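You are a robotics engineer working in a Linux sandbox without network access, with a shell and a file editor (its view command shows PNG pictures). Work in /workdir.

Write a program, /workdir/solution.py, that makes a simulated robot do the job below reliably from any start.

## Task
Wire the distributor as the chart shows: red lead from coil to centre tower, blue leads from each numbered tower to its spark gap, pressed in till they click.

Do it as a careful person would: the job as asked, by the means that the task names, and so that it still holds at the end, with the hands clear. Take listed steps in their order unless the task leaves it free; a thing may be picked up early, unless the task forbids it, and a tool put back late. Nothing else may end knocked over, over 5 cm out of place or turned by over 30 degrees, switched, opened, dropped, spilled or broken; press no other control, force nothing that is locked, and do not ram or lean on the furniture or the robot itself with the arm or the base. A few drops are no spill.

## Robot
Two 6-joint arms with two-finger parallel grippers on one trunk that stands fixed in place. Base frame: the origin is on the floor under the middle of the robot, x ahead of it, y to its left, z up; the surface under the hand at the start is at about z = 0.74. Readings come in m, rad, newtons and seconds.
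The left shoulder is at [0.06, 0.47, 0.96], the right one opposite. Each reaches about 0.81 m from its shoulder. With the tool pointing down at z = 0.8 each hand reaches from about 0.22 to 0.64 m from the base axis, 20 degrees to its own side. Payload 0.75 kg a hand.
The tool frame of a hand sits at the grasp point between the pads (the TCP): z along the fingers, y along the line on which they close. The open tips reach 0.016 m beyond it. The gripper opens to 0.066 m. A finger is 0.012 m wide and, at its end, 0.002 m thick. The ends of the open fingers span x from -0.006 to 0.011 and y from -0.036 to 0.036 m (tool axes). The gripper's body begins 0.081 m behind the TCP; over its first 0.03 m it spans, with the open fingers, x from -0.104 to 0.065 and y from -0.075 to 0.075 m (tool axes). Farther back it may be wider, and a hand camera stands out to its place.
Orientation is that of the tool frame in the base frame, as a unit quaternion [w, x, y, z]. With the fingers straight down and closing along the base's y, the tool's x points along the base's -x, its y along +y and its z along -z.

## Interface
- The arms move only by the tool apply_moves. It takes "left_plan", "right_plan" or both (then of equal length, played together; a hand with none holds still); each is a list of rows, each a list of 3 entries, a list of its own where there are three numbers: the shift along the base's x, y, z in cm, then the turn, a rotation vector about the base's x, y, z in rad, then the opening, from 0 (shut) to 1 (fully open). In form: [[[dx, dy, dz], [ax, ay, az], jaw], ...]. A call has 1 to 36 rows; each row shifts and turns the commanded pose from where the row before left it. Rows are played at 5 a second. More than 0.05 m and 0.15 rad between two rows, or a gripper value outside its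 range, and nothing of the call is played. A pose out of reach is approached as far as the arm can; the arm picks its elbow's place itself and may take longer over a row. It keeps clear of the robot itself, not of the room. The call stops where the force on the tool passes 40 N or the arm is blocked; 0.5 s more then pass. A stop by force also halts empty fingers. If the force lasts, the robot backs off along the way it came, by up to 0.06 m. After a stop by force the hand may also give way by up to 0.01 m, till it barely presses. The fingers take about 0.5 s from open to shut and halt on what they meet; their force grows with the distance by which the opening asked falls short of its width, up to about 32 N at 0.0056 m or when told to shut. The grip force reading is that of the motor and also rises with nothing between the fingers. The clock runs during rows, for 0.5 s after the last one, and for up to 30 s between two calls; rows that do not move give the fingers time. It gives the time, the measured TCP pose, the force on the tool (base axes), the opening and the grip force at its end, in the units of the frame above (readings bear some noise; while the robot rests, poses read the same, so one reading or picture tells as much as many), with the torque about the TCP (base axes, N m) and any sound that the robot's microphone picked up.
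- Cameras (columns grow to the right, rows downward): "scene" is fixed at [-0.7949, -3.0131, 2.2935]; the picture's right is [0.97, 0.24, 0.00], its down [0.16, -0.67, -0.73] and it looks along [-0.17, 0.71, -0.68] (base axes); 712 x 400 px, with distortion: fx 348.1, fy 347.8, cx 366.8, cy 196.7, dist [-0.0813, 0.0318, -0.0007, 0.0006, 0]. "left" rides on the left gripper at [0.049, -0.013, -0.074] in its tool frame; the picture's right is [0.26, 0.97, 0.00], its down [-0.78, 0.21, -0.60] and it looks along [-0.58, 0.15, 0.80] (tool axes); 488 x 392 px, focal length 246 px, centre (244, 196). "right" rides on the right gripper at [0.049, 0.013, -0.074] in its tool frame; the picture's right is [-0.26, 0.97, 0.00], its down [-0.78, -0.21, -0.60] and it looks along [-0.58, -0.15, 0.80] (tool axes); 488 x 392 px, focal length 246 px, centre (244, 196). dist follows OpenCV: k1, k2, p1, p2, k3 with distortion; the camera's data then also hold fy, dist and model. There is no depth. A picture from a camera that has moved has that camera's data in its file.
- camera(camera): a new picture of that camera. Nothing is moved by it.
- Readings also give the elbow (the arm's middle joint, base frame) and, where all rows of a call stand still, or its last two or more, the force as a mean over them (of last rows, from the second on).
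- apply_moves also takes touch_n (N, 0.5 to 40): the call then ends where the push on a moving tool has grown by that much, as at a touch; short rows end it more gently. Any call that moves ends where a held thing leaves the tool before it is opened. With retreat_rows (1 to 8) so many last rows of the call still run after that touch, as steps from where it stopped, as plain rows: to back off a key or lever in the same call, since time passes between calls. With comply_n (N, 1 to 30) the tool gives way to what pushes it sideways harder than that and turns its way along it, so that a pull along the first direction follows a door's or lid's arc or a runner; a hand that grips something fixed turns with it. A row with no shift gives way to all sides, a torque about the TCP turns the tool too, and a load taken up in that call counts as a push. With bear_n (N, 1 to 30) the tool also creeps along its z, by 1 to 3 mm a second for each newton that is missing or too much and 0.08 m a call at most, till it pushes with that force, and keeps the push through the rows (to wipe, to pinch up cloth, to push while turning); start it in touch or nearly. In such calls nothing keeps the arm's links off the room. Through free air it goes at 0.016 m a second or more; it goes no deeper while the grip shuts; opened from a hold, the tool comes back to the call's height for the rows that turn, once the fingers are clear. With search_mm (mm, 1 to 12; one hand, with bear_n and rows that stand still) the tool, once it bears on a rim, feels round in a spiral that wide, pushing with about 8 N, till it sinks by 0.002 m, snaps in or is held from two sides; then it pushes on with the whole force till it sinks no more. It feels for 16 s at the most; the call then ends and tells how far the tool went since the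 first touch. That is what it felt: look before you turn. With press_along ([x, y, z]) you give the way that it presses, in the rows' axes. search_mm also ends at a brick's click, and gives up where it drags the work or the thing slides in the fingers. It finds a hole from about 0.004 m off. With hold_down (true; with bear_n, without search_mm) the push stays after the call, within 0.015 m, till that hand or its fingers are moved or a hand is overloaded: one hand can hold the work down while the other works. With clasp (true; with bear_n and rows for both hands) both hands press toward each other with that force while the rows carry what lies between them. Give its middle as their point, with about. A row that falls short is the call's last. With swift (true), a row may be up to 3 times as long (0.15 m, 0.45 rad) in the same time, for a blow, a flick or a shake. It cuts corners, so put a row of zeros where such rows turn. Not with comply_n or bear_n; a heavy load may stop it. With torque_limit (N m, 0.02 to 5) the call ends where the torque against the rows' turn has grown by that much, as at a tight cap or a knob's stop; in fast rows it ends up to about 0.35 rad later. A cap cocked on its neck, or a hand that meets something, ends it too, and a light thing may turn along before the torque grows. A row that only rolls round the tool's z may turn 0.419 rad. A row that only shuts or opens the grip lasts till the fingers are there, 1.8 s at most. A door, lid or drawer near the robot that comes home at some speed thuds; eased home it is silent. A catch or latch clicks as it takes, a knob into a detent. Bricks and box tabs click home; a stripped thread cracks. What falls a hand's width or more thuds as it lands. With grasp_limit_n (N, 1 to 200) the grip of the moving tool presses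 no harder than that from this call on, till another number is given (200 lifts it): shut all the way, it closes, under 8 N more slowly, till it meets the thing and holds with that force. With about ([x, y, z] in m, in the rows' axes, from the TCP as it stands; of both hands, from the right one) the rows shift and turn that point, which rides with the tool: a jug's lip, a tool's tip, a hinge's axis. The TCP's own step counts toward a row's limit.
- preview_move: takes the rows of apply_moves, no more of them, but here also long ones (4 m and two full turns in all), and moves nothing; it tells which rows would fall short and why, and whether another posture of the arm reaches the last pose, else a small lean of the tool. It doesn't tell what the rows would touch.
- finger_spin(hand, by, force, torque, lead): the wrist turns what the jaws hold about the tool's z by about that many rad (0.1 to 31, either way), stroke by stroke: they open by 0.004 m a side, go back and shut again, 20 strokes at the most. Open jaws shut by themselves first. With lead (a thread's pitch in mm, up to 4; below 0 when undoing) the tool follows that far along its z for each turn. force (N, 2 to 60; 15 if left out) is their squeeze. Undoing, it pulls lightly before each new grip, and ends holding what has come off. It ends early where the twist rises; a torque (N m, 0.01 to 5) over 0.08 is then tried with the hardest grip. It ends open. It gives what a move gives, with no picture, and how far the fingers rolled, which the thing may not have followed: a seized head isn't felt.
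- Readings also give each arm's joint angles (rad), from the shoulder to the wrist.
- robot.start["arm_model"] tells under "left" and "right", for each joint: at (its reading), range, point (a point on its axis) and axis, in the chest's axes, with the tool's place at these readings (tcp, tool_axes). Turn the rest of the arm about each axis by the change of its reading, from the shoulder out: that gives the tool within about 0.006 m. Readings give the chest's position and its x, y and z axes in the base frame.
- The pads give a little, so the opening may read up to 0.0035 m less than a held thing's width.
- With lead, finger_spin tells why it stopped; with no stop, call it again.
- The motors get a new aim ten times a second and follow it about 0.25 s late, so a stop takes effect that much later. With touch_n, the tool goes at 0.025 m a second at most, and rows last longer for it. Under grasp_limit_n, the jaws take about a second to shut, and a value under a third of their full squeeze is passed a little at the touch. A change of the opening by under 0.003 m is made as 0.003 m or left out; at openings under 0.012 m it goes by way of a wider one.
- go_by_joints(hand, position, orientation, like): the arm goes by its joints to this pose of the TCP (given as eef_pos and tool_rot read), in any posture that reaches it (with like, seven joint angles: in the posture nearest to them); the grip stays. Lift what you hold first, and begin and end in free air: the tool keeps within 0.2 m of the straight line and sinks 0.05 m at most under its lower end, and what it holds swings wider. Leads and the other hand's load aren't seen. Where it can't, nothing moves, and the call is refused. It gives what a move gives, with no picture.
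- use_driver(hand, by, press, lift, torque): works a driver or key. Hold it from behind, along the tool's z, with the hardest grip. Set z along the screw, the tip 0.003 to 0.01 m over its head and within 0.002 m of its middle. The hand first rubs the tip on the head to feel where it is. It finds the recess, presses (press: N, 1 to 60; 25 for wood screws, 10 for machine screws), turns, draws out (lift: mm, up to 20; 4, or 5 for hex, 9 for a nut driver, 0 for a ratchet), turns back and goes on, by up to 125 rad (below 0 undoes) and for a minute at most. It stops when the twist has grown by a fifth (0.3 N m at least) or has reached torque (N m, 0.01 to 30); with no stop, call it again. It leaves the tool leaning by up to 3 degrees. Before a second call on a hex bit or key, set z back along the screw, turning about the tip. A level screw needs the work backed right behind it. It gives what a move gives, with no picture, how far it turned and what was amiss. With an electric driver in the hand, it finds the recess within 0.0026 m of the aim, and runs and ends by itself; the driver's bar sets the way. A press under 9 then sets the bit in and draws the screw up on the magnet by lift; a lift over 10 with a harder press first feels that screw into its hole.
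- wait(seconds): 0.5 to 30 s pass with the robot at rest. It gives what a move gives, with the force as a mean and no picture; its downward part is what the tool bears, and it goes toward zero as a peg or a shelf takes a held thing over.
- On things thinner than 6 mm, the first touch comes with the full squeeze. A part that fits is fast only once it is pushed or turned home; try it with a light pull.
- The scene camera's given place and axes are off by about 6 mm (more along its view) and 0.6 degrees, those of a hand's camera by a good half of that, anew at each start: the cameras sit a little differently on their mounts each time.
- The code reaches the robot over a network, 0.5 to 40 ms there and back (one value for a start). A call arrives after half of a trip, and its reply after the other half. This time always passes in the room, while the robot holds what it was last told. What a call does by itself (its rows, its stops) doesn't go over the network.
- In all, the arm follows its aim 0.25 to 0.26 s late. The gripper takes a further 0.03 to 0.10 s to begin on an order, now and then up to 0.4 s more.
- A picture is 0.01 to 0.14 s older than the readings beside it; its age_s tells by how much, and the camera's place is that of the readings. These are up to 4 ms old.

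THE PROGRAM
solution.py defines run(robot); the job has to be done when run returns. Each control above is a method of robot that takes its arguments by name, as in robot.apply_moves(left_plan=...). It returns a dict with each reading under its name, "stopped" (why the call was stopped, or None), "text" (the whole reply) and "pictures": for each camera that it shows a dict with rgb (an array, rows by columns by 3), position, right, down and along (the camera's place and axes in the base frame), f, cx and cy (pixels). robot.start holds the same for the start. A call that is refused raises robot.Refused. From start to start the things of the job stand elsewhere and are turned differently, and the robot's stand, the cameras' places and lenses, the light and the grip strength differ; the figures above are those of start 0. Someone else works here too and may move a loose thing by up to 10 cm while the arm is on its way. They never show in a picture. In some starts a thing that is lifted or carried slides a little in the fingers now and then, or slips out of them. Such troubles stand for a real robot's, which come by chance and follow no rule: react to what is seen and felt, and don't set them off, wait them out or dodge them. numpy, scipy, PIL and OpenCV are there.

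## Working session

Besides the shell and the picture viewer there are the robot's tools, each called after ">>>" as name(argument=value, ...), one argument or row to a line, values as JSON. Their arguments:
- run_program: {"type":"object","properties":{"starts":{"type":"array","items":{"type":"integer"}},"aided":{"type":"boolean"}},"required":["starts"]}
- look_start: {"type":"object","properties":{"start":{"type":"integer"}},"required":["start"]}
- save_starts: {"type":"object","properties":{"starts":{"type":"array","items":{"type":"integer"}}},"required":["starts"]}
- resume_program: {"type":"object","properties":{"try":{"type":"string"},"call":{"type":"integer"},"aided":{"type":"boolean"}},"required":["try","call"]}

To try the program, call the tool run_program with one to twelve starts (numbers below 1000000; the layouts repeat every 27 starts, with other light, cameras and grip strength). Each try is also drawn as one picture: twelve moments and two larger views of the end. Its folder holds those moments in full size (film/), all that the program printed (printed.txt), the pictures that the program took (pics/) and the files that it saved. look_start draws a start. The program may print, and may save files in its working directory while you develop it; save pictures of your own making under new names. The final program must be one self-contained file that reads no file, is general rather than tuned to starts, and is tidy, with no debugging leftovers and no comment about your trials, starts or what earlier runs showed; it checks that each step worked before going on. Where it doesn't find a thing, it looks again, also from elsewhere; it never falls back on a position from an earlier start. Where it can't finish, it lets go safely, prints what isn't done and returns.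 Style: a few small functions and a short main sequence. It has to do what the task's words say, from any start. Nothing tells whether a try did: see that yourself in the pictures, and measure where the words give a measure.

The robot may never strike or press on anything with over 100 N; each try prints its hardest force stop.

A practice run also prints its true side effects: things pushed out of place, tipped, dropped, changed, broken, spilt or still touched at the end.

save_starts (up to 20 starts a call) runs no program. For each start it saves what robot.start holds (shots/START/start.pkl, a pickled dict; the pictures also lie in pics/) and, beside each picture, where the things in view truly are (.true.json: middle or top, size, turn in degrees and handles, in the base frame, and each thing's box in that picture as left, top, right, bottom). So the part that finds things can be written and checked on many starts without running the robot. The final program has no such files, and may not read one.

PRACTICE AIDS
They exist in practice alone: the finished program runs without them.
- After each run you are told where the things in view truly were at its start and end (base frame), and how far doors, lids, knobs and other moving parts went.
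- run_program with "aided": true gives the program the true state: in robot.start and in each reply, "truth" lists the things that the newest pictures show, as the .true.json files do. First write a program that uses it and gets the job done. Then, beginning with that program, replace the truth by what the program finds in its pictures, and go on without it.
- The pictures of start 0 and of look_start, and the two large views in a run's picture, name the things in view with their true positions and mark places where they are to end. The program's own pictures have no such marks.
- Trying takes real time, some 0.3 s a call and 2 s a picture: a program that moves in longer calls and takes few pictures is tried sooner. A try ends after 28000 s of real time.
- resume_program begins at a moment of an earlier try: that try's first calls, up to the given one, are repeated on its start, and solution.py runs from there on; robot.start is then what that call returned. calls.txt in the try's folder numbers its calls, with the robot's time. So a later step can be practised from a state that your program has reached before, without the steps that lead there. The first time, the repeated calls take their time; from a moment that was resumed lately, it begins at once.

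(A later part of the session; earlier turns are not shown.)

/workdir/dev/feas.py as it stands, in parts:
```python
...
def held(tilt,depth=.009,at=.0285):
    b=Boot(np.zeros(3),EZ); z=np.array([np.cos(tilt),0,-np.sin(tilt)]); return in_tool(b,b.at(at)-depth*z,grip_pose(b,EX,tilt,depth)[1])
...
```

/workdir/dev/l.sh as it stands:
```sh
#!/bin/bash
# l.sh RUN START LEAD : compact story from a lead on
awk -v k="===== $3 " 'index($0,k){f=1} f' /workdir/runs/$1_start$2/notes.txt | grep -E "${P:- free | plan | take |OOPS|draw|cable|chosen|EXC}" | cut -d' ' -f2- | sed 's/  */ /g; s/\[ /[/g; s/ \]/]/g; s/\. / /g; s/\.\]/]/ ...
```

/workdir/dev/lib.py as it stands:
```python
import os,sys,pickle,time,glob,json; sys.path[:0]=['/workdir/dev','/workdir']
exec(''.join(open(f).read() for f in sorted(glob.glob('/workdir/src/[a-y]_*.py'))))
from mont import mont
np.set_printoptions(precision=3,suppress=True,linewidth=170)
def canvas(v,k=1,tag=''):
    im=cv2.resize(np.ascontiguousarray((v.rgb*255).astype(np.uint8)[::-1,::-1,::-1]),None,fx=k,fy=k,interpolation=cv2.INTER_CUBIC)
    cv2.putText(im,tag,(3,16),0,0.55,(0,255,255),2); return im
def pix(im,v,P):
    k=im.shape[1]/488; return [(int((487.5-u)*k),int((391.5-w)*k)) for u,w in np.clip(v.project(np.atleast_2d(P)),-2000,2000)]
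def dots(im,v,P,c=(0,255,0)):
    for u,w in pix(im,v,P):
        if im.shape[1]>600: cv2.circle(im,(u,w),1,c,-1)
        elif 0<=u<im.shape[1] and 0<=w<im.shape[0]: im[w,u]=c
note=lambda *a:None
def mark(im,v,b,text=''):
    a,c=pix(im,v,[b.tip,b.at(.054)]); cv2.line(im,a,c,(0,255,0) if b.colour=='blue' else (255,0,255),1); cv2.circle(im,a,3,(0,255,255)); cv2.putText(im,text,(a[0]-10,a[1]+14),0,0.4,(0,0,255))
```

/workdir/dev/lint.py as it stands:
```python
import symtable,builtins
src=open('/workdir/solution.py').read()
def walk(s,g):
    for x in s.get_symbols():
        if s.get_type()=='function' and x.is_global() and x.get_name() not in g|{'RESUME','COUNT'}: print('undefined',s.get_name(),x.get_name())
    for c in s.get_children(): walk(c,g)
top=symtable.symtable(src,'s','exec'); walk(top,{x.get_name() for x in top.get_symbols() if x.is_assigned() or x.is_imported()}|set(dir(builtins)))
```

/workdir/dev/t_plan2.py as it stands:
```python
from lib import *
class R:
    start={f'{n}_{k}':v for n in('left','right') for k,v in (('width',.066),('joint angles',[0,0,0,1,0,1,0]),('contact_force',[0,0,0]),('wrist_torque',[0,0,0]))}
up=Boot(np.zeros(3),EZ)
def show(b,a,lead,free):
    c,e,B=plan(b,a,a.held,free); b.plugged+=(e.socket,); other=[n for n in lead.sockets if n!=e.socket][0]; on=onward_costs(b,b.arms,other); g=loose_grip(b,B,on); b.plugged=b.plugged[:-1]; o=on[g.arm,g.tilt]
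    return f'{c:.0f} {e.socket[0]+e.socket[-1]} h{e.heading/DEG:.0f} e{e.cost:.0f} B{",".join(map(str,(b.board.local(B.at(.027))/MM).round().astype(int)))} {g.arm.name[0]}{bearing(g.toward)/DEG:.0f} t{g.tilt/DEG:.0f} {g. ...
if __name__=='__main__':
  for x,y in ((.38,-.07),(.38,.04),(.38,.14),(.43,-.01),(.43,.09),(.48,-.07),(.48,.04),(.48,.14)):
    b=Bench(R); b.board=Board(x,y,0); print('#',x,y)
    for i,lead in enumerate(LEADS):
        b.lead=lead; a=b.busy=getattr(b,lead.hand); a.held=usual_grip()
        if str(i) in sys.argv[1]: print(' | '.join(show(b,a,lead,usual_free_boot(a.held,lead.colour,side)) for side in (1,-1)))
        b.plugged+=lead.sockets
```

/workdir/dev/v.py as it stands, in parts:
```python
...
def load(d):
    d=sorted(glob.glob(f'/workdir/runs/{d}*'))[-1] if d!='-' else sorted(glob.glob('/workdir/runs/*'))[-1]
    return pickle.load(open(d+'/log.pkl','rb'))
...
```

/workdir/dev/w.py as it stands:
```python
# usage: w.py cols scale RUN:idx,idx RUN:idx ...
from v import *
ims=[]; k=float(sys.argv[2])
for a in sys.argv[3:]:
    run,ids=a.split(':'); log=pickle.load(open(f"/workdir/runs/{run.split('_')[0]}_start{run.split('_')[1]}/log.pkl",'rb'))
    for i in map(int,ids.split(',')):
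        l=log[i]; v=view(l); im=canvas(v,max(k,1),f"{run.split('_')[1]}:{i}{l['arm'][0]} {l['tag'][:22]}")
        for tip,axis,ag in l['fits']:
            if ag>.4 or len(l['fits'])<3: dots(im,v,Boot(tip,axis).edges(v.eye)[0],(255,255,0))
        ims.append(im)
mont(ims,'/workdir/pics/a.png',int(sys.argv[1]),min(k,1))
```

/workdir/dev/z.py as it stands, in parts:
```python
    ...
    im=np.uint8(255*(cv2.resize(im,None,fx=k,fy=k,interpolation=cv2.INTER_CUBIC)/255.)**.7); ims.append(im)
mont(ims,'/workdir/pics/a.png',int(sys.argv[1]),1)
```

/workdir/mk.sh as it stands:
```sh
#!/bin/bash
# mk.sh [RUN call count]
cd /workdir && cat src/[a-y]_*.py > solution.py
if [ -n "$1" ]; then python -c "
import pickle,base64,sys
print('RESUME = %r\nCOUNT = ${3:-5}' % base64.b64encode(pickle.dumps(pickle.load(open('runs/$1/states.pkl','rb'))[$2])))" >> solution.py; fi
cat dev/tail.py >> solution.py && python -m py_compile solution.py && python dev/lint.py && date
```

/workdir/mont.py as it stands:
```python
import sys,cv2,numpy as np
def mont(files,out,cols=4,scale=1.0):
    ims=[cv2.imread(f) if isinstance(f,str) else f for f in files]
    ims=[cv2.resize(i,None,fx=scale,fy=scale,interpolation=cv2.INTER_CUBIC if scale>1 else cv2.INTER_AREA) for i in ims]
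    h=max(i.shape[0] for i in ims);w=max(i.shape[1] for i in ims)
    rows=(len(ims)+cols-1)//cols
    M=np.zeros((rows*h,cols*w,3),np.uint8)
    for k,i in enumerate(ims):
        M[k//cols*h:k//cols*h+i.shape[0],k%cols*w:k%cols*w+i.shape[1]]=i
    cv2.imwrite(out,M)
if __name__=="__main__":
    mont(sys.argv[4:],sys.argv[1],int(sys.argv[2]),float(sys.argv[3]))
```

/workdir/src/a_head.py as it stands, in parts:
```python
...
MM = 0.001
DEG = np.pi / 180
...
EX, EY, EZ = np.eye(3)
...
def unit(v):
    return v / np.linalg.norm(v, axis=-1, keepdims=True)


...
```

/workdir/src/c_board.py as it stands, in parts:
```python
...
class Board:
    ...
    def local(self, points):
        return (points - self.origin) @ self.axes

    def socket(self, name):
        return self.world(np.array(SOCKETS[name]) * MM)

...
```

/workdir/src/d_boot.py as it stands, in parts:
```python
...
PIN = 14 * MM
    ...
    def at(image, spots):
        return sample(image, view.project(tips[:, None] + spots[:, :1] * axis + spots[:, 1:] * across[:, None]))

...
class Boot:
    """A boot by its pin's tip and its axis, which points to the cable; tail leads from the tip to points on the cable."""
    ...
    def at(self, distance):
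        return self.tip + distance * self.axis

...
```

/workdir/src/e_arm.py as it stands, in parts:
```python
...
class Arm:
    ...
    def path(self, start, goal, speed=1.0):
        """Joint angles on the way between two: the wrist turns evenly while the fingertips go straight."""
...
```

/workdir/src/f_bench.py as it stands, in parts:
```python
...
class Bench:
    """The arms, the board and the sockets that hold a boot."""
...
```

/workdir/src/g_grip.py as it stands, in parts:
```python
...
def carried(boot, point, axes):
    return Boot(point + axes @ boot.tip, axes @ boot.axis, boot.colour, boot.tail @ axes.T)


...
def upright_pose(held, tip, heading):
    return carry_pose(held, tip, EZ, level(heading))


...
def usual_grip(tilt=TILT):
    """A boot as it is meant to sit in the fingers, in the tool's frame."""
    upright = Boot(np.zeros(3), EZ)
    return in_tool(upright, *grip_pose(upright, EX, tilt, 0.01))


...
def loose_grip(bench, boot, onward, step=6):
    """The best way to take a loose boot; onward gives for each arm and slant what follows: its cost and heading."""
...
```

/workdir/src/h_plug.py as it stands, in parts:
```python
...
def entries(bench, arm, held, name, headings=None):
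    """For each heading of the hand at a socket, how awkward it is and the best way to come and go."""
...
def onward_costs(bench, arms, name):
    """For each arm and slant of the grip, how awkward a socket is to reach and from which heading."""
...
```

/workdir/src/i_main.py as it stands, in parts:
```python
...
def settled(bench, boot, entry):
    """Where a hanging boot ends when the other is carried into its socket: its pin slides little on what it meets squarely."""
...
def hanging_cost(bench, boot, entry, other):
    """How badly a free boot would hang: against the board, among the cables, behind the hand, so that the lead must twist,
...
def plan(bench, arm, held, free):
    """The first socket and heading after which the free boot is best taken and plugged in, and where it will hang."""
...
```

```bash
cd /workdir && cat > dev/p.py <<'EOF'
# usage: p.py cols scale RUN_START call call ...
import sys, glob, cv2
sys.path.insert(0, '/workdir')
from mont import mont
run, st = sys.argv[3].split('_'); ims = []
for c in sys.argv[4:]:
    for f in sorted(glob.glob(f'/workdir/runs/{run}_start{st}/pics/{int(c):03d}_*.png')):
        im = cv2.imread(f); cv2.putText(im, f.split('/')[-1][:-4], (5, 22), 0, .7, (0, 255, 255), 2); ims.append(im)
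mont(ims, '/workdir/pics/a.png', int(sys.argv[1]), float(sys.argv[2]))
EOF
ls runs/063_start214/pics/*.png | xargs -n1 basename | sed 's/_\(.\).*/\1/' | tr '\n' ' '; python dev/p.py 4 0.8 063_214 45 49 68 74 76 80 82 85 90 115 117 131 136 138 142 144; N=30 dev/l.sh 062 79 0; N=12 dev/l.sh 046 52 0;  N=12 dev/l.sh 029 25 0
```

```text
000l 000r 000s 010l 012l 015l 017l 021l 026r 029r 031r 035r 041l 043l 045l 049l 051l 058l 063l 068l 074r 076r 080r 082r 085r 087r 090r 112l 115l 117l 120l 123l 127l 131l 136r 138r 142r 144r 146r 149r 155l 160r 161l 162r 163l 164r 166l 167r 170l 171r 173l 174r 182l 183r 193l 195l 198l 209l 212l 214l 217l 233l 235l 237l 254r 256r 258r 261r 264l 266l 268l 271l 273l 276l 280l 283l 285l 296l 298l 300l 302l 318l 320l 323l 325l 340l 342l 345l 355l 357l 359l 361l 377l 379l 381l 397l 399l 401l 403l 407l 424r 426r 429r 431r 434l 436l 438l 440l 442l 446l 449l 452l 454l 458l p11 chosen red [.324 .023 .746] 22;p18 free [-9 60 -130] [-.06 -.5 .87];p18 plan coil 9 $7.34 [29 175 28] [.02 -.5 .87];p40 take l [41 173 41] [-0 -.48 .88] $1.58 h -9 -.08 30 28;p61 ch [.394 .28 .747] 38;p67 free [22 57 -81] [.03 .22 .97];p67 plan gap 1 -31 $7.35 [-16 66 43] [.14 .18 .97];p83 take l [-57 92 38] [.05 .23 .97] $5.11 h -13 -.00 30 28;p88 !! something is in the left hand's way 2nd/plug/bring/go;p91 take l [-49 87 40] [.19 .16 .97] $7.96 h -25 -.11 30 28;p215 !! boot did not snap into the tower 1 2nd/plug/push_home;p220 draw left -4.71 -55;p220 cable 5.10;p222 take l [-47 75 38] [.25 .27 .93] $11.79 h -76 .21 38 28;p332 !! pin did not find the tower 1 2nd/plug/push_home/enter;p338 take l [-40 71 39] [.23 .26 .94] $14.01 h -77 .21 38 28;p367 !! boot in the fingers can't be made out 2nd/plug/push_home/pin_offset/measure_held;p374 take l [-43 78 39] [.26 .29 .92] $12.05 h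 -59 .12 38 28;p418 !! boot did not snap into the tower 1 2nd/plug/push_home;p421 take l [72 37 158] [0 0 1] $19.29 h -25 .00 38 22 ();p424 !! something is in the left hand's way resume/take_loose/go;p430 draw left -4.79 -54;p430 cable 5.10;p433 take l [-51 100 38] [.33 .16 .93] $11.76 h -13 -.29 38 28;p480 EXC RuntimeError('budget') (wire 2nd plug push_home enter pin_offset close_look look) 2118;
p11 chosen red [.325 .021 .747] 22;p14 !!re is no boot between the fingers fetch/pick_up/shut_on/measure_held;p18 chosen red [.271 .089 .748] 38;p29 free [15 39 -100] [.05 -.77 .64];p29 plan centre tower -65 $21.14 [67 68 130] [-.52 -.61 .6];p29 !! awk;p32 chosen red [.252 .209 .745] 38;p41 free [0 57 -122] [-.03 -.45 .89];p41 plan coil -85 $5.76 [106 123 36] [-.45 -0 .89];p57 take l [103 124 40] [-.5 -.02 .87] $2.43 h -103 -.15 30 28;p88 ch [.396 .28 .748] 38;p94 free [-6 75 -91] [-.09 .25 .97];
p11 chosen red [.326 .024 .747] 22;p18 free [-24 63 -138] [-.99 -.06 .1];p18 plan coil 5 $5.20 [19 178 20] [-.98 -.15 .1];p46 take l [46 174 40] [-.02 -.49 .87] $1.08 h -15 -.12 30 28;p59 ch [.395 .283 .748] 38;p66 free [13 61 -83] [-.03 .22 .97];p66 plan gap 1 -15 $6.07 [-36 84 41] [.03 .22 .97];p75 take l [-63 89 40] [.05 .21 .98] $4.06 h -19 .02 30 28;p96 !! boot did not snap into the tower 1 2nd/plug/push_home;p116 take l [71 39 161] [-.04 -0 1] $11.91 h -31 .04 30 22;p126 ch [.328 -.39 .747] 38;p133 free [-13 60 -87] [-.09 .26 .96];
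```

View /workdir/pics/a.png

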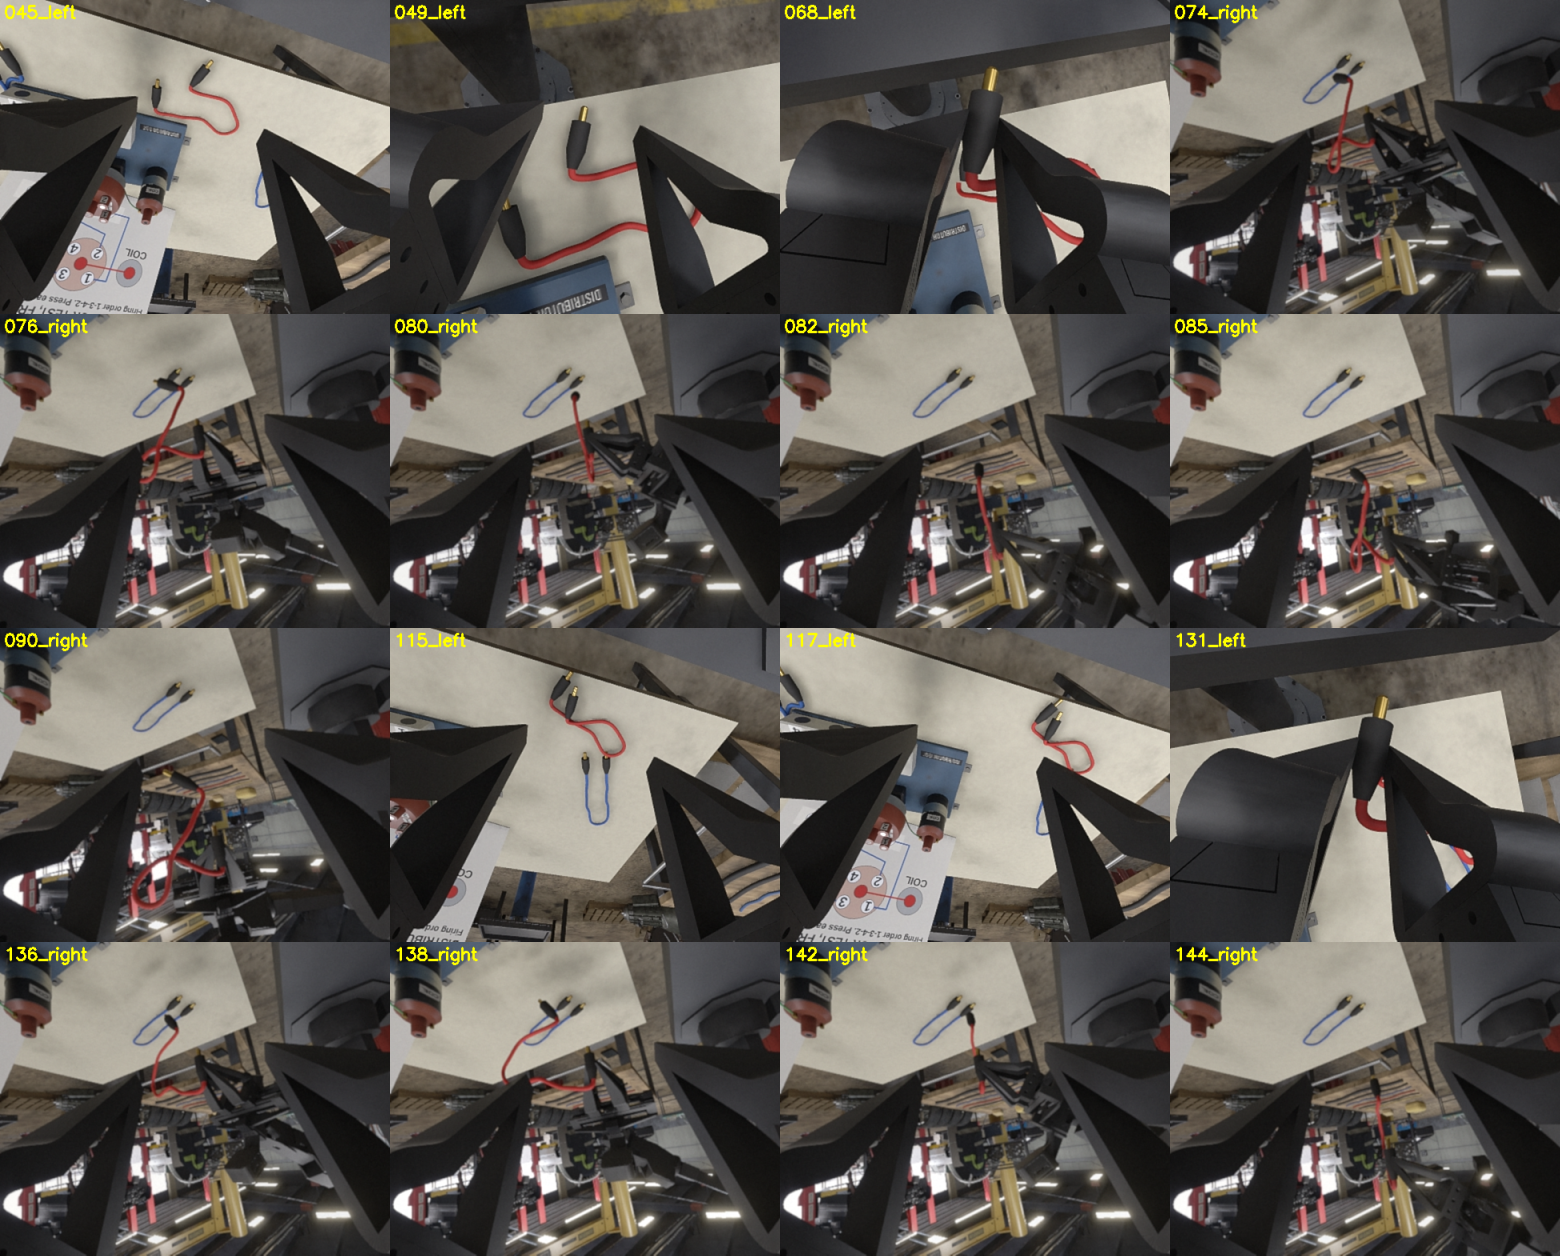

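```bash
cd /workdir && python dev/p.py 4 0.8 063_214 146 149 155 160 183 193 195 198 209 212 254 256; grep -n "free\|plan\|chosen" runs/046_start52/notes.txt | head -8 | cut -c1-400;  grep -n "free\|plan\|chosen" runs/062_start79/notes.txt | head -3 | cut -c1-400
```

```text
5:c36 p11 chosen red [0.325 0.021 0.747] 22
11:c63 p18 chosen red [0.271 0.089 0.748] 38
20:c96 p29 free [  15.   39. -100.] [ 0.05 -0.77  0.64]
21:c96 p29 plan centre tower -65 cost 21.14 [ 67.  68. 130.] [-0.52 -0.61  0.6 ]
26:c115 p32 chosen red [0.252 0.209 0.745] 38
33:c142 p41 free [   0.   57. -122.] [-0.03 -0.45  0.89]
34:c142 p41 plan coil -85 cost 5.76 [106. 123.  36.] [-0.45 -0.    0.89]
92:c260 p88 chosen blue [0.396 0.28  0.748] 38
5:c36 p11 chosen red [0.324 0.023 0.746] 22
10:c60 p18 free [  -9.   60. -130.] [-0.06 -0.5   0.87]
11:c60 p18 plan coil 9 cost 7.34 [ 29. 175.  28.] [ 0.02 -0.5   0.87]
```

View /workdir/pics/a.png

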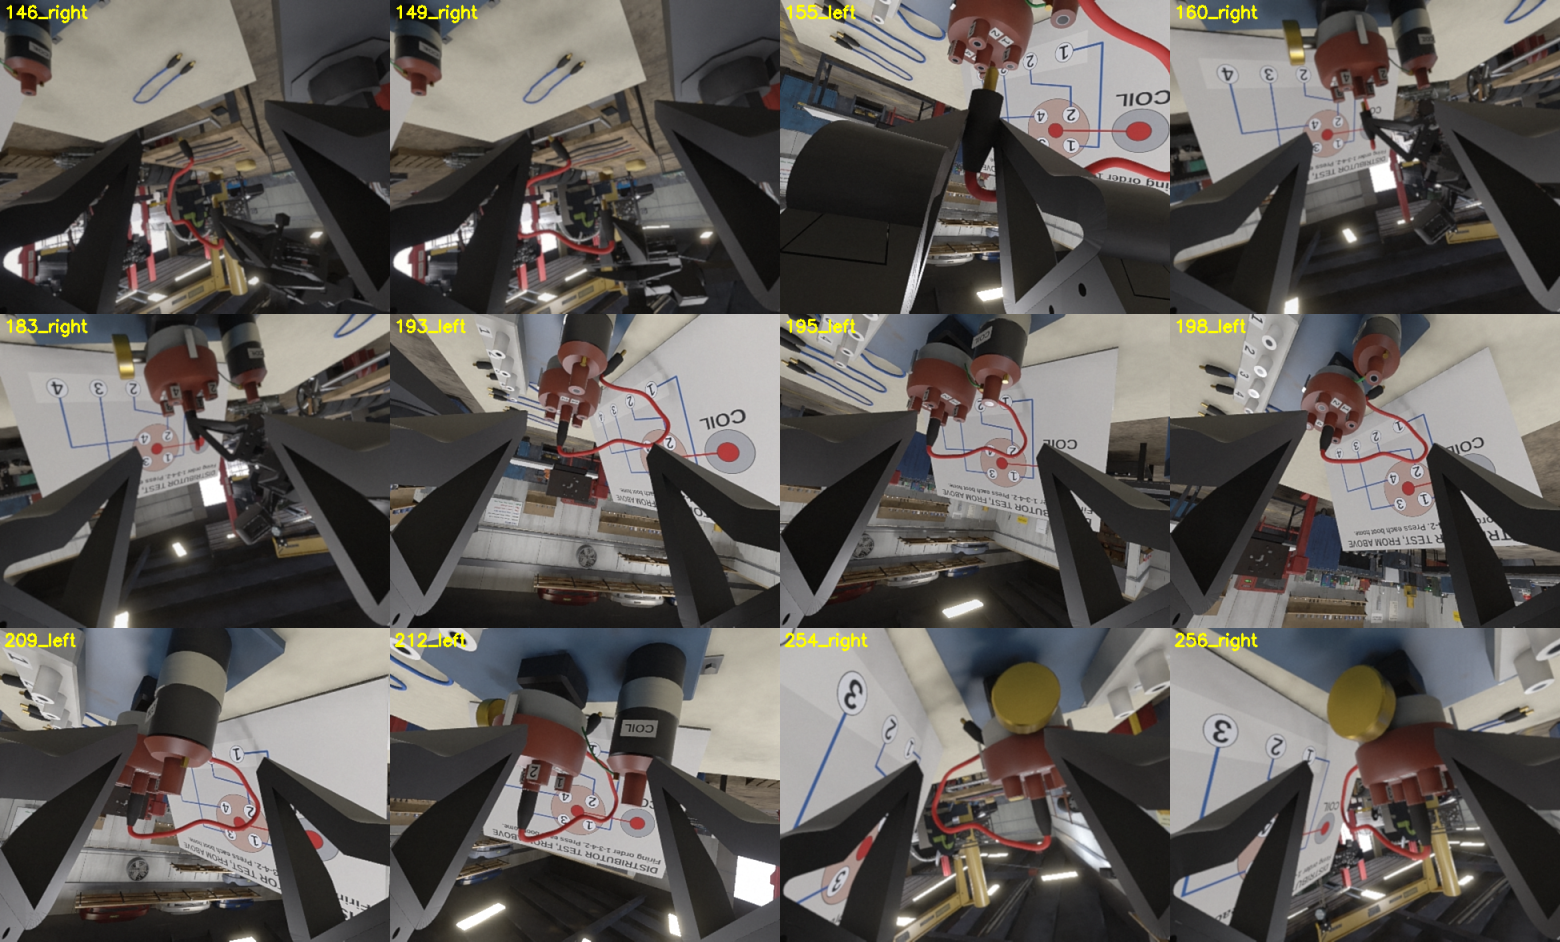

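```bash
cd /workdir && for r in 046 050 051 058 059 062; do for d in runs/${r}_*; do grep -E "OOPS|EXC|=====" $d/notes.txt | awk -v s=${d##*/} '/=====/{if(n>=2)print s, "L" k, n, "ok"; k=$4; n=0; next} /second_end|resume/{n++} /EXC/{e=1} END{if(n>=2)print s, "L" k, n, e?"FAIL":"end"}'; done; done; grep -n "=====\|mark(" src/*.py; sed -n '/^def first_end/,/^def blackness/p;/^def second_end/,/^def put_back/p;/^def wire/,/^def inspect/p' src/i_main.py; sed -n '/^def press/,/^def grip_higher/p' src/h_plug.py
```

```text
src/i_main.py:295:            mark(bench, lead)
def first_end(bench, arm):
    """Plugs in the held boot; a lead that hangs awkwardly is laid down again, to be taken otherwise or for a later gap."""
    free = free_boot(bench, arm) or usual_free_boot(arm.held, bench.lead.colour, bench.side or arm.side)
    ahead, aside, rise = upright_pose(arm.held, np.zeros(3), 0)[1] @ (free.at(0.027) - arm.held.at(0.027))
    bench.side, bench.slung = np.sign(free.at(0.15)[1]), np.sign(aside) * (ahead < -0.055)
    cost, entry, bench.expected = plan(bench, arm, arm.held, free)
    note('plan', entry.socket, round(entry.heading / DEG), 'cost', cost, (bench.board.local(bench.expected.at(0.027)) / MM).round(), bench.expected.axis.round(2))
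    kinked = bench.lead.colour == "blue" and rise > -0.06 or bench.lead is LEADS[2] and aside > 0 and rise < -0.118
    picky = bench.lead is not LEADS[-1] and bench.rejections <= (bench.lead in LEADS[2:]) + kinked
    if (cost > 22 and bench.rejections < 4
            or picky and (kinked or cost > 9 and cost > min(usual_costs(bench, arm).values()) + 6)):
        bench.rejections += 1
        put_down(bench, arm)
        bench.awkward.append(bench.choice[1])
        raise Trouble("the lead hangs awkwardly from this boot")
    if entry.socket == "gap 2" and entry.rise < 0.02:    # the free pin is to catch on the gap block's edge, before the posts
        entry = entry._replace(rise=-0.005 * ramp(entry.heading, 28 * DEG, 40 * DEG))
    bench.patience = max(cost, 6) + 8
    plug(bench, arm, entry)


def blackness(view, boot):
def second_end(bench, name):
    """Takes the free boot and plugs it in; where it is too hard to get at, it is only moved."""
    onward = onward_costs(bench, bench.arms, name)
    boot = next(filter(None, find_free_end(bench, bench.lead, onward)), None)
    bench.sought = not boot
    if not boot:
        raise Trouble(f"the free boot for the {name} can't be found")
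    grip, bench.expected = loose_grip(bench, boot, onward), boot
    if grip.cost > bench.patience and len(boot.tail) and boot.colour == "blue":
        bench.patience += 10
        return draw_out(bench, boot, onward)
    bench.patience -= 3
    take_loose(bench, boot, grip)
    plug(bench, grip.arm, min(entries(bench, grip.arm, grip.arm.held, name)))


def put_back(bench, arm):
def wire(bench, lead):
    """Plugs in both ends of a lead, starting again from what is found after each mishap."""
    bench.begin(lead)
    arm = getattr(bench, lead.hand)
    while empty := [name for name in lead.sockets if name not in bench.plugged]:
        if len(bench.failed) >= TRIES:
            raise Trouble(f"the lead from the {lead.sockets[0]} to the {lead.sockets[1]} won't go in")
        try:
            mark(bench, lead)
            if bench.doubtful:
                resume(bench, *bench.doubtful)
            elif len(empty) == 2:
                fetch(bench, arm, lead)
                first_end(bench, arm)
            else:
                second_end(bench, *empty)
            if bench.anchor() is None:
                bench.park(bench.busy)
        except Trouble as trouble:
            oops(trouble)
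            back_out(bench, bench.busy)


def inspect(bench, arm):
def press(arm, most):
    """Pushes straight down, ever harder and giving way to the sides, till just after the boot has snapped in."""
    start, snaps, forces = arm.q, arm.snaps, []
    with suppress(Trouble):
        for _ in range(16):
            last = arm.snaps > snaps
            step = arm.jacobian(arm.held.tip).T @ np.r_[0.5 * arm.force[:2], np.clip(arm.force[2] - most, -4, 0)] / STIFFNESS
            step[3:] += 0.3 * (start - arm.q)[3:]
            arm.command([step / 2] * 2)
            forces.append(f'{arm.force[2]:.0f}/{np.hypot(*arm.force[:2]):.0f}/{(arm.pose(start)[0] - arm.pose()[0])[2] / MM:.0f}' + '*' * (arm.snaps > snaps))
            if last or arm.pose(start)[0][2] - arm.pose()[0][2] > 0.018:
                break
    arm.relax()
    note('  press', *forces)


def grip_higher(arm):
```

```bash
cd /workdir && for r in 040 041 042 043 044 045 046 050 051 058 059 062; do for d in runs/${r}_*; do grep -E "OOPS|EXC|=====" $d/notes.txt | awk -v s=${d##*/} '/=====/{if($4!=k){if(n>=2)print s, "L" k, n, "ok"; n=0}; k=$4; next} /second_end|resume/{n++} /EXC/{e=1} END{if(n>=2)print s, "L" k, n, e?"FAIL":"end"}'; done; done 2>/dev/null | tr '\n' ';'; grep -h "pop" runs/0[3-6]*/notes.txt | cut -c1-200 | head
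```

```text
042_start1 L2 4 ok;045_start11 L2 8 end;045_start9 L4 3 end;046_start33 L4 9 FAIL;046_start36 L4 5 end;046_start38 L2 2 ok;050_start49 L2 4 ok;050_start60 L3 2 ok;051_start55 L2 2 ok;058_start144 L3 11 end;058_start62 L1 3 ok;058_start62 L2 2 ok;058_start92 L2 12 end;059_start109 L2 12 end;062_start79 L1 7 FAIL;c232 p64 !! False (heard: pop)
c610 p190 !! False (heard: pop, thud stopped in row 4 (left hand): the force on the tool passed its limit at 40 N ; the commanded pose is now the measured one)
c475 p155 !! False (heard: pop)
```

```bash
cd /workdir && grep -E "entry|take |=====" runs/046_start52/notes.txt | head -12 | cut -c1-200; grep -E "entry|take |=====" runs/062_start79/notes.txt | head -8 | cut -c1-200; grep -E "entry|take |=====" runs/029_start25/notes.txt | head -12 | cut -c1-200; cd dev; python - <<'EOF'
import pickle
for r in ('046_start52','062_start79','029_start25'):
    log=pickle.load(open(f'/workdir/runs/{r}/log.pkl','rb'))
    print(r, len(log), ' '.join(f"{i}{l['arm'][0]}:{l['tag'].split('/')[1][:5]}" for i,l in enumerate(log) if 38<i<135 and (i==0 or log[i-1]['tag']!=l['tag'])))
EOF
```

```text
c30 p8 ===== 0 0 40.20
c57 p15 ===== 0 0 114.40
c109 p29 ===== 0 0 242.50
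c146 p42 entry coil cost 0.00 h -85 w -85
c180 p55 ===== 0 1 364.20
c184 p57 take l [103. 124.  40.] [-0.5  -0.02  0.87] cost 2.43 h -103 -0.15 30 28 ((15.00 -16.00 59.00) (45.00 -46.00 50.00))
c198 p62 entry centre tower cost 0.12 h -15 w -15
c254 p85 ===== 1 2 460.20
c286 p95 entry gap 1 cost 0.00 h -30 w -30
c320 p108 ===== 1 3 572.20
c324 p110 take l [-39.  84.  40.] [0.12 0.15 0.98] cost 3.96 h -25 -0.04 30 28 ((18.00 14.00 98.00) (24.00 23.00 146.00))
c337 p115 entry tower 1 cost 3.01 h -30 w -30
c30 p8 ===== 0 0 39.50
c64 p19 entry coil cost 0.00 h 9 w 9
c110 p38 ===== 0 1 199.40
c116 p40 take l [ 41. 173.  41.] [-0.   -0.48  0.88] cost 1.58 h -9 -0.08 30 28 ((3.00 16.00 62.00) (-6.00 58.00 80.00))
c129 p45 entry centre tower cost 0.28 h -16 w -16
c174 p58 ===== 1 2 299.60
c207 p68 entry gap 1 cost 0.00 h -31 w -31
c242 p81 ===== 1 3 410.10
c30 p8 ===== 0 0 41.00
c64 p19 entry coil cost 0.00 h 5 w 5
c128 p44 ===== 0 1 220.20
c133 p46 take l [ 46. 174.  40.] [-0.02 -0.49  0.87] cost 1.08 h -15 -0.12 30 28
c147 p51 entry centre tower cost 0.05 h -10 w -10
c174 p56 ===== 1 2 308.50
c208 p67 entry gap 1 cost 0.00 h -15 w -15
c232 p73 ===== 1 3 412.40
c236 p75 take l [-63.  89.  40.] [0.05 0.21 0.98] cost 4.06 h -19 0.02 30 28
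c249 p80 entry tower 1 cost 3.20 h -30 w -30
c355 p97 ===== 1 3 558.50
c366 p102 ===== 1 3 593.80
046_start52 302 42l:bring 43r:watch 44l:pin_o 56l:views 58l:take_ 61l:take_ 62l:bring 63r:watch 64l:pin_o 86l:fetch 89l:fetch 91l:pick_ 92l:first 93r:locat 95l:bring 96r:watch 97l:pin_o 109l:views 111l:take_ 114l:take_ 115l:bring 116r:watch 117l:pin_o
062_start79 481 39l:views 41l:take_ 44l:take_ 45l:bring 46r:watch 47l:pin_o 59l:fetch 62l:fetch 64l:pick_ 65l:first 66r:locat 68l:bring 69r:watch 70l:pin_o 82l:views 84l:take_ 87l:take_ 88l:bring 89r:oops 90l:views 92l:take_ 95l:take_ 96l:bring 97r:watch 98l:pin_o
029_start25 251 45l:views 47l:take_ 50l:take_ 51l:bring 52l:pin_o 57l:fetch 60l:fetch 62l:pick_ 63r:locat 66l:first 67l:bring 68l:pin_o 74l:views 76l:take_ 79l:take_ 80l:bring 81l:pin_o 97r:oops 98l:views 117l:take_ 120l:take_ 121l:pin_o 124r:fetch 127r:fetch 129r:pick_ 130l:locat 133r:first 134r:bring
```

```bash
cd /workdir/dev && python w.py 4 0.8 046_52:56,84,96,116 062_79:39,57,69,89 029_25:45,67,97,80
```

```text
(no output)
```

View /workdir/pics/a.png

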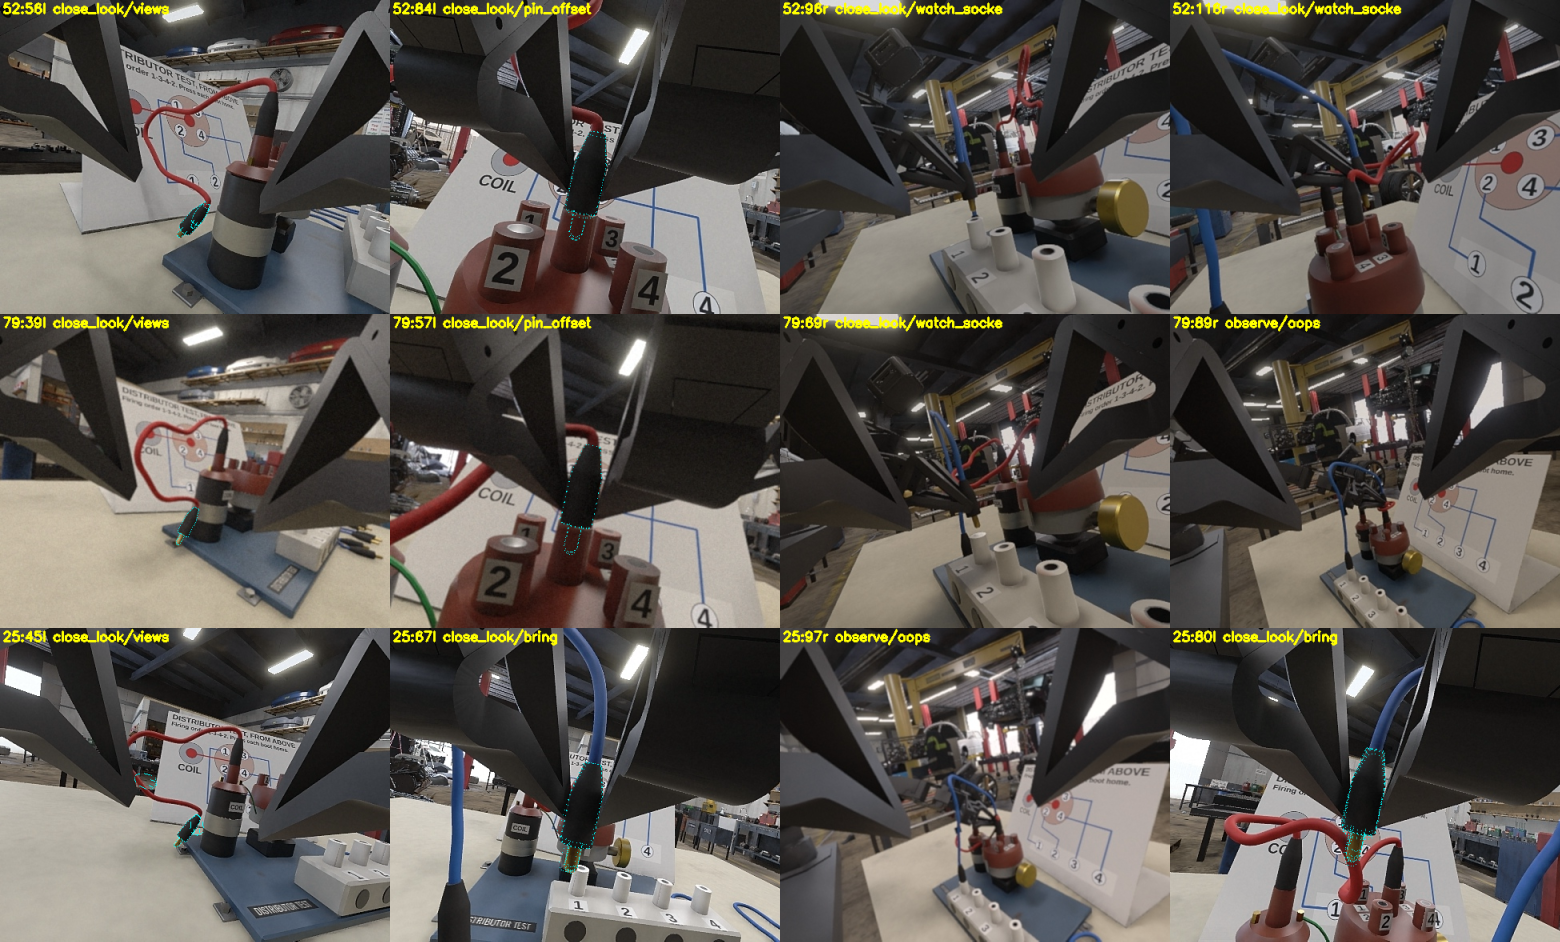

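```bash
cd /workdir && ./mk.sh && cd dev && ls && cat v.py && grep -n "note('free" ../src/*.py | cut -c1-400; grep -l "states.pkl" *.py
```

```text
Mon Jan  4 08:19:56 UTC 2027
al.py
ba.py
base.py
boards.pkl
cal.py
calb.py
cand.pkl
ch.py
ds.py
e1.py
e10.py
e11.py
e12.py
e13.py
e14.py
e15.py
e16.py
e17.py
e18.py
e19.py
e2.py
e3.py
e4.py
e5.py
e6.py
e60.py
e7.py
e8.py
e9.py
e90.py
ed.py
ent.py
ent2.py
exp.py
exp2.py
exp3.py
exp4.py
feas.py
final.py
hs.py
hv.py
i_main_old.py
kin.py
l.sh
lay.py
layouts.pkl
lib.py
lint.py
loose.pkl
n.sh
notes.txt
o.sh
p.pkl
p.py
plan0.py
pv.py
q1.py
q2.py
q3.py
s.sh
sc.py
show.py
side.npy
side2.pkl
stall.py
stat.py
stat2.py
stat3.py
stat4.py
stat5.py
state.py
stats.py
t1.py
t5.py
t_arc.py
t_bend.py
t_board.py
t_cal.py
t_cand.py
t_chart.py
t_chart2.py
t_close.py
t_det.py
t_det2.py
t_ent.py
t_fill.py
t_g2.py
t_g3.py
t_hand.py
t_hand2.py
t_hit.py
t_l2.py
t_loc.py
t_mask.py
t_off.py
t_pin.py
t_pin2.py
t_pin3.py
t_plan.py
t_plan2.py
t_plan3.py
t_self.py
t_side.py
t_side2.py
t_side3.py
t_slant.py
t_stand.py
t_swing.py
t_tab.py
t_tab2.py
t_table.py
t_tail.py
t_w.py
t_z.py
tail.py
top.py
v.py
w.py
x.sh
x1.py
x2.py
x3.py
z.py
z2.py
zh.py
zoom.py
# usage: v.py RUN idx[,idx|a-b...] cols scale
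from lib import *
def load(d):
    d=sorted(glob.glob(f'/workdir/runs/{d}*'))[-1] if d!='-' else sorted(glob.glob('/workdir/runs/*'))[-1]
    return pickle.load(open(d+'/log.pkl','rb'))
def view(l,fitted=True):
    A=l['axes' if fitted else 'axes0']
    return View(dict(rgb=cv2.imdecode(l['jpg'],1),f=l['f'],cx=244,cy=196,position=l['eye' if fitted else 'eye0'],right=A[:,0],down=A[:,1],along=A[:,2]))
if __name__=='__main__':
    log=load(sys.argv[1]); ids=[]
    for a in sys.argv[2].split(','): ids+=list(range(int(a.split('-')[0]),min(int(a.split('-')[-1])+1,len(log))))
    k=float(sys.argv[4]) if len(sys.argv)>4 else 1; ims=[]
    for i in ids:
        l=log[i]; v=view(l); im=canvas(v,max(k,1),f"{i}{l['arm'][0]} {l['tag']}")
        if l['board'] and not np.allclose(l['eye'],l['eye0']): dots(im,v,Board(*l['board']).edges(v)[0])
        for tip,axis,ag in l['fits']:
            if ag>.4 or len(l['fits'])<3:
                dots(im,v,Boot(tip,axis).edges(v.eye)[0],(255,255,0)); u,w=pix(im,v,tip)[0]; cv2.putText(im,f'{ag*100:.0f}',(u+6,w+10),0,.45,(0,0,255),1)
        ims.append(im)
    mont(ims,'/workdir/pics/a.png',int(sys.argv[3]),min(k,1))
../src/g_grip.py:480:    U = upright_pose(arm.held, 0 * EZ, 0)[1]; note('free', *([(U @ (boot.at(.027) - arm.held.at(.027)) / MM).round(), (U @ boot.axis).round(2)] if boot else ['unseen']))
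t1.py
t_det.py
t_loc.py
tail.py
```

```bash
cd /workdir/dev && cat t_plan3.py; cat t_loc.py | head -30; cat lib.py | head -30
```

```text
from t_plan2 import *
for x,y in ((.38,-.07),(.43,.0),(.43,.08),(.48,.0),(.48,.14)):
    b=Bench(R); b.board=Board(x,y,0); b.plugged=LEADS[0].sockets
    for lead in [LEADS[i] for i in (2,1)]:
        a=b.busy=getattr(b,lead.hand); pose=grip_pose(up,EX,38*DEG,.011); a.held=in_tool(up,*pose); t=time.time()
        row=[show(b,a,lead,usual_free_boot(a.held,lead._replace(side=side))) for side in (lead.side,-lead.side)]
        print(' | '.join(row)); b.plugged+=lead.sockets
from t_plan2 import *
from v import load,view
for d,ids,c,col in (('022_start4',range(22,25),(10,100,120),'red'),('022_start4',range(97,103),(-10,-90,45),'blue'),('022_start5',range(109,118),(-10,-90,45),'blue'),('022_start5',range(127,134),(-10,-90,45),'blue')):
    log=load(d); st=pickle.load(open(f'/workdir/runs/{d}/states.pkl','rb')); ids=[i for i in ids if 'look_at' in log[i]['tag']]; l=log[ids[0]]
    b=Bench(R); b.board=Board(*l['board']); b.plugged=tuple(st[max(k for k in st if k<=l['call'])]['plugged'])
    def views():
        for i in ids:
            v=view(log[i]); v.board=b.board; yield v
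    note=lambda *a:print('  ',*a); import lib; lib.note=note; t=time.time()
    try:
        B=locate(b,views(),b.board.world(np.array(c)*MM),.1,col,[Boot(b.board.socket(n)-PIN*EZ,EZ) for n in b.plugged]); print(d,(b.board.local(B.at(.027))/MM).round(),B.axis,B.score,time.time()-t)
    except Trouble as e: print(e)
import os,sys,pickle,time,glob,json; sys.path[:0]=['/workdir/dev','/workdir']
exec(''.join(open(f).read() for f in sorted(glob.glob('/workdir/src/[a-y]_*.py'))))
from mont import mont
np.set_printoptions(precision=3,suppress=True,linewidth=170)
def canvas(v,k=1,tag=''):
    im=cv2.resize(np.ascontiguousarray((v.rgb*255).astype(np.uint8)[::-1,::-1,::-1]),None,fx=k,fy=k,interpolation=cv2.INTER_CUBIC)
    cv2.putText(im,tag,(3,16),0,0.55,(0,255,255),2); return im
def pix(im,v,P):
    k=im.shape[1]/488; return [(int((487.5-u)*k),int((391.5-w)*k)) for u,w in np.clip(v.project(np.atleast_2d(P)),-2000,2000)]
def dots(im,v,P,c=(0,255,0)):
    for u,w in pix(im,v,P):
        if im.shape[1]>600: cv2.circle(im,(u,w),1,c,-1)
        elif 0<=u<im.shape[1] and 0<=w<im.shape[0]: im[w,u]=c
note=lambda *a:None
def mark(im,v,b,text=''):
    a,c=pix(im,v,[b.tip,b.at(.054)]); cv2.line(im,a,c,(0,255,0) if b.colour=='blue' else (255,0,255),1); cv2.circle(im,a,3,(0,255,255)); cv2.putText(im,text,(a[0]-10,a[1]+14),0,0.4,(0,0,255))
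```

```bash
cd /workdir/dev && head -8 t_plan2.py | cut -c1-220; cat > t_red.py <<'EOF'
from t_plan2 import *
b=Bench(R); b.board=Board(.4815,-.063,0); a=b.busy=b.left
for tilt,rel,ax in ((38,(0,57,-122),(-.03,-.45,.89)),(22,(-9,60,-130),(-.06,-.5,.87)),(38,(10,65,-128),(-.03,-.45,.89)),(38,(-10,50,-118),(.1,-.45,.89))):
    a.held=usual_grip(tilt*DEG); U=upright_pose(a.held,0*EZ,0)[1]; ax=unit(np.array(ax))@U
    free=Boot(a.held.at(.027)+np.array(rel)*MM@U-.027*ax,ax,'red')
    c,e,bt=plan(b,a,a.held,free); print(tilt,rel,'->',round(c,1),e.socket,round(e.heading/DEG),(b.board.local(bt.at(.027))/MM).round())
    for first,second in (b.lead.sockets,b.lead.sockets[::-1]):
        row=[]
        for e in list(entries(b,a,a.held,first))[8::2]:
            boot=carried(free,*upright_pose(a.held,b.board.socket(first)-PIN*EZ,e.heading)); e=e._replace(rise=.04)
            h=hanging_cost(b,boot,e,second); b.plugged=(first,); g=loose_grip(b,settled(b,boot,e),onward_costs(b,b.arms,second),10).cost; b.plugged=()
            row.append(f'{e.heading/DEG:.0f}:{e.cost:.0f}+{h:.0f}+{g:.0f}')
        print('  ',first,*row)
EOF
python t_red.py
```

```text
from lib import *
class R:
    start={f'{n}_{k}':v for n in('left','right') for k,v in (('width',.066),('joint angles',[0,0,0,1,0,1,0]),('contact_force',[0,0,0]),('wrist_torque',[0,0,0]))}
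up=Boot(np.zeros(3),EZ)
def show(b,a,lead,free):
    c,e,B=plan(b,a,a.held,free); b.plugged+=(e.socket,); other=[n for n in lead.sockets if n!=e.socket][0]; on=onward_costs(b,b.arms,other); g=loose_grip(b,B,on); b.plugged=b.plugged[:-1]; o=on[g.arm,g.tilt]
    return f'{c:.0f} {e.socket[0]+e.socket[-1]} h{e.heading/DEG:.0f} e{e.cost:.0f} B{",".join(map(str,(b.board.local(B.at(.027))/MM).round().astype(int)))} {g.arm.name[0]}{bearing(g.toward)/DEG:.0f} t{g.tilt/DEG:.0f} {g.
if __name__=='__main__':Traceback (most recent call last):
  File "/workdir/dev/t_red.py", line 2, in <module>
    b=Bench(R); b.board=Board(.4815,-.063,0); a=b.busy=b.left
  File "<string>", line 756, in __init__
  File "<string>", line 513, in __init__
  File "<string>", line 522, in read
KeyError: 'left_grip_force'
```

```bash
cd /workdir/dev && sed -i "s/(('width',.066),/(('width',.066),('grip_force',0),/" t_plan2.py && python t_red.py; grep -n "squeeze" ../src/*.py | cut -c1-160
```

```text
38 (0, 57, -122) -> 6.2 coil -85 [105. 123.  36.]
   coil -30:2+16+2 -40:100+12+2 -50:3+8+2 -60:0+4+2 -70:0+4+2 -80:0+4+3 -90:0+3+3 -100:0+3+10 -110:6+3+34
   centre tower -30:0+15+49 -40:0+12+56 -50:2+9+65 -60:0+5+65 -70:0+6+65 -80:0+6+67 -90:6+6+67 -100:104+7+66 -110:104+7+50
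22 (-9, 60, -130) -> 9.5 coil -105 [109. 111.  28.]
   coil -30:0+16+2 -40:100+15+2 -50:2+11+3 -60:0+8+4 -70:0+5+6 -80:0+4+7 -90:0+3+7 -100:0+3+7 -110:3+3+11
   centre tower -30:0+17+1 -40:3+15+51 -50:100+15+13 -60:1+8+65 -70:0+5+69 -80:0+6+68 -90:110+6+68 -100:104+6+67 -110:104+7+67
38 (10, 65, -128) -> 6.1 coil -85 [114. 114.  30.]
   coil -30:2+11+2 -40:100+8+3 -50:3+5+4 -60:0+3+4 -70:0+2+5 -80:0+1+5 -90:0+1+7 -100:0+2+32 -110:6+2+45
   centre tower -30:0+14+2 -40:0+9+66 -50:2+6+68 -60:0+6+67 -70:0+6+67 -80:0+6+64 -90:6+7+55 -100:104+7+44 -110:104+7+33
38 (-10, 50, -118) -> 9.5 coil -85 [ 97. 132.  40.]
   coil -30:2+18+3 -40:100+18+3 -50:3+14+3 -60:0+11+3 -70:0+7+3 -80:0+6+4 -90:0+6+4 -100:0+5+6 -110:6+5+11
   centre tower -30:0+15+48 -40:0+15+50 -50:2+12+52 -60:0+9+57 -70:0+6+65 -80:0+6+65 -90:6+6+65 -100:104+6+66 -110:104+7+64
../src/e_arm.py:41:        self.width, self.squeeze = reply[f"{self.name}_width"], reply[f"{self.name}_grip_force"]
../src/g_grip.py:314:        note('chart', round(slant / DEG), w / MM, arm.width / MM, arm.squeeze)
```

```bash
cd /workdir && grep -c " free " runs/0{46,50,51,58,59,62}_*/notes.txt | awk -F: '{s+=$2} END{print s}'; grep -A1 "free unseen" runs/0{4,5,6}*/notes.txt | cut -c1-150; cat dev/t_hand2.py | head -30; sed -n '/^def shown_boot/,/^Grip/p' src/g_grip.py | grep -n note
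```

```text
373
runs/058_start82/notes.txt:c920 p295 free unseen
runs/058_start82/notes.txt-c920 p295 plan gap 4 85 cost 7.85 [-127. -125.   28.] [-0.2   0.02  0.98]
from v import *
import itertools
log=load('027'); shots=pickle.load(open('/workdir/runs/027_start4/shots.pkl','rb'))
ims=[]; k=3
boxes=eval(sys.argv[2])
for n in map(int,sys.argv[1].split(',')):
    i,(p,A),w=shots[n]; v=view(log[i]); im=canvas(v,k); im=(255*(im/255.)**.6).astype(np.uint8)
    for lo,hi in boxes:
        c=np.array(list(itertools.product(*zip(lo,hi))))*MM
        for a,b in itertools.combinations(range(8),2):
            if bin(a^b).count('1')==1: cv2.line(im,*pix(im,v,p+c[[a,b]]@A.T),(0,255,0),1)
    for s in (1,-1):
        for x in (-6,11): cv2.circle(im,pix(im,v,p+A@np.array([x*MM,s*w/2,.016]))[0],2,(0,0,255),-1)
    u,vv=pix(im,v,p-.085*A[:,2])[0]; im=np.pad(im,((300,300),(300,300),(0,0)))[vv:vv+600,u:u+600].copy(); cv2.putText(im,str(n),(3,16),0,.6,(0,255,255),2)
    ims.append(im)
mont(ims,'/workdir/pics/a.png',3,0.8)
27:    U = upright_pose(arm.held, 0 * EZ, 0)[1]; note('free', *([(U @ (boot.at(.027) - arm.held.at(.027)) / MM).round(), (U @ boot.axis).round(2)] if boot else ['unseen']))
```

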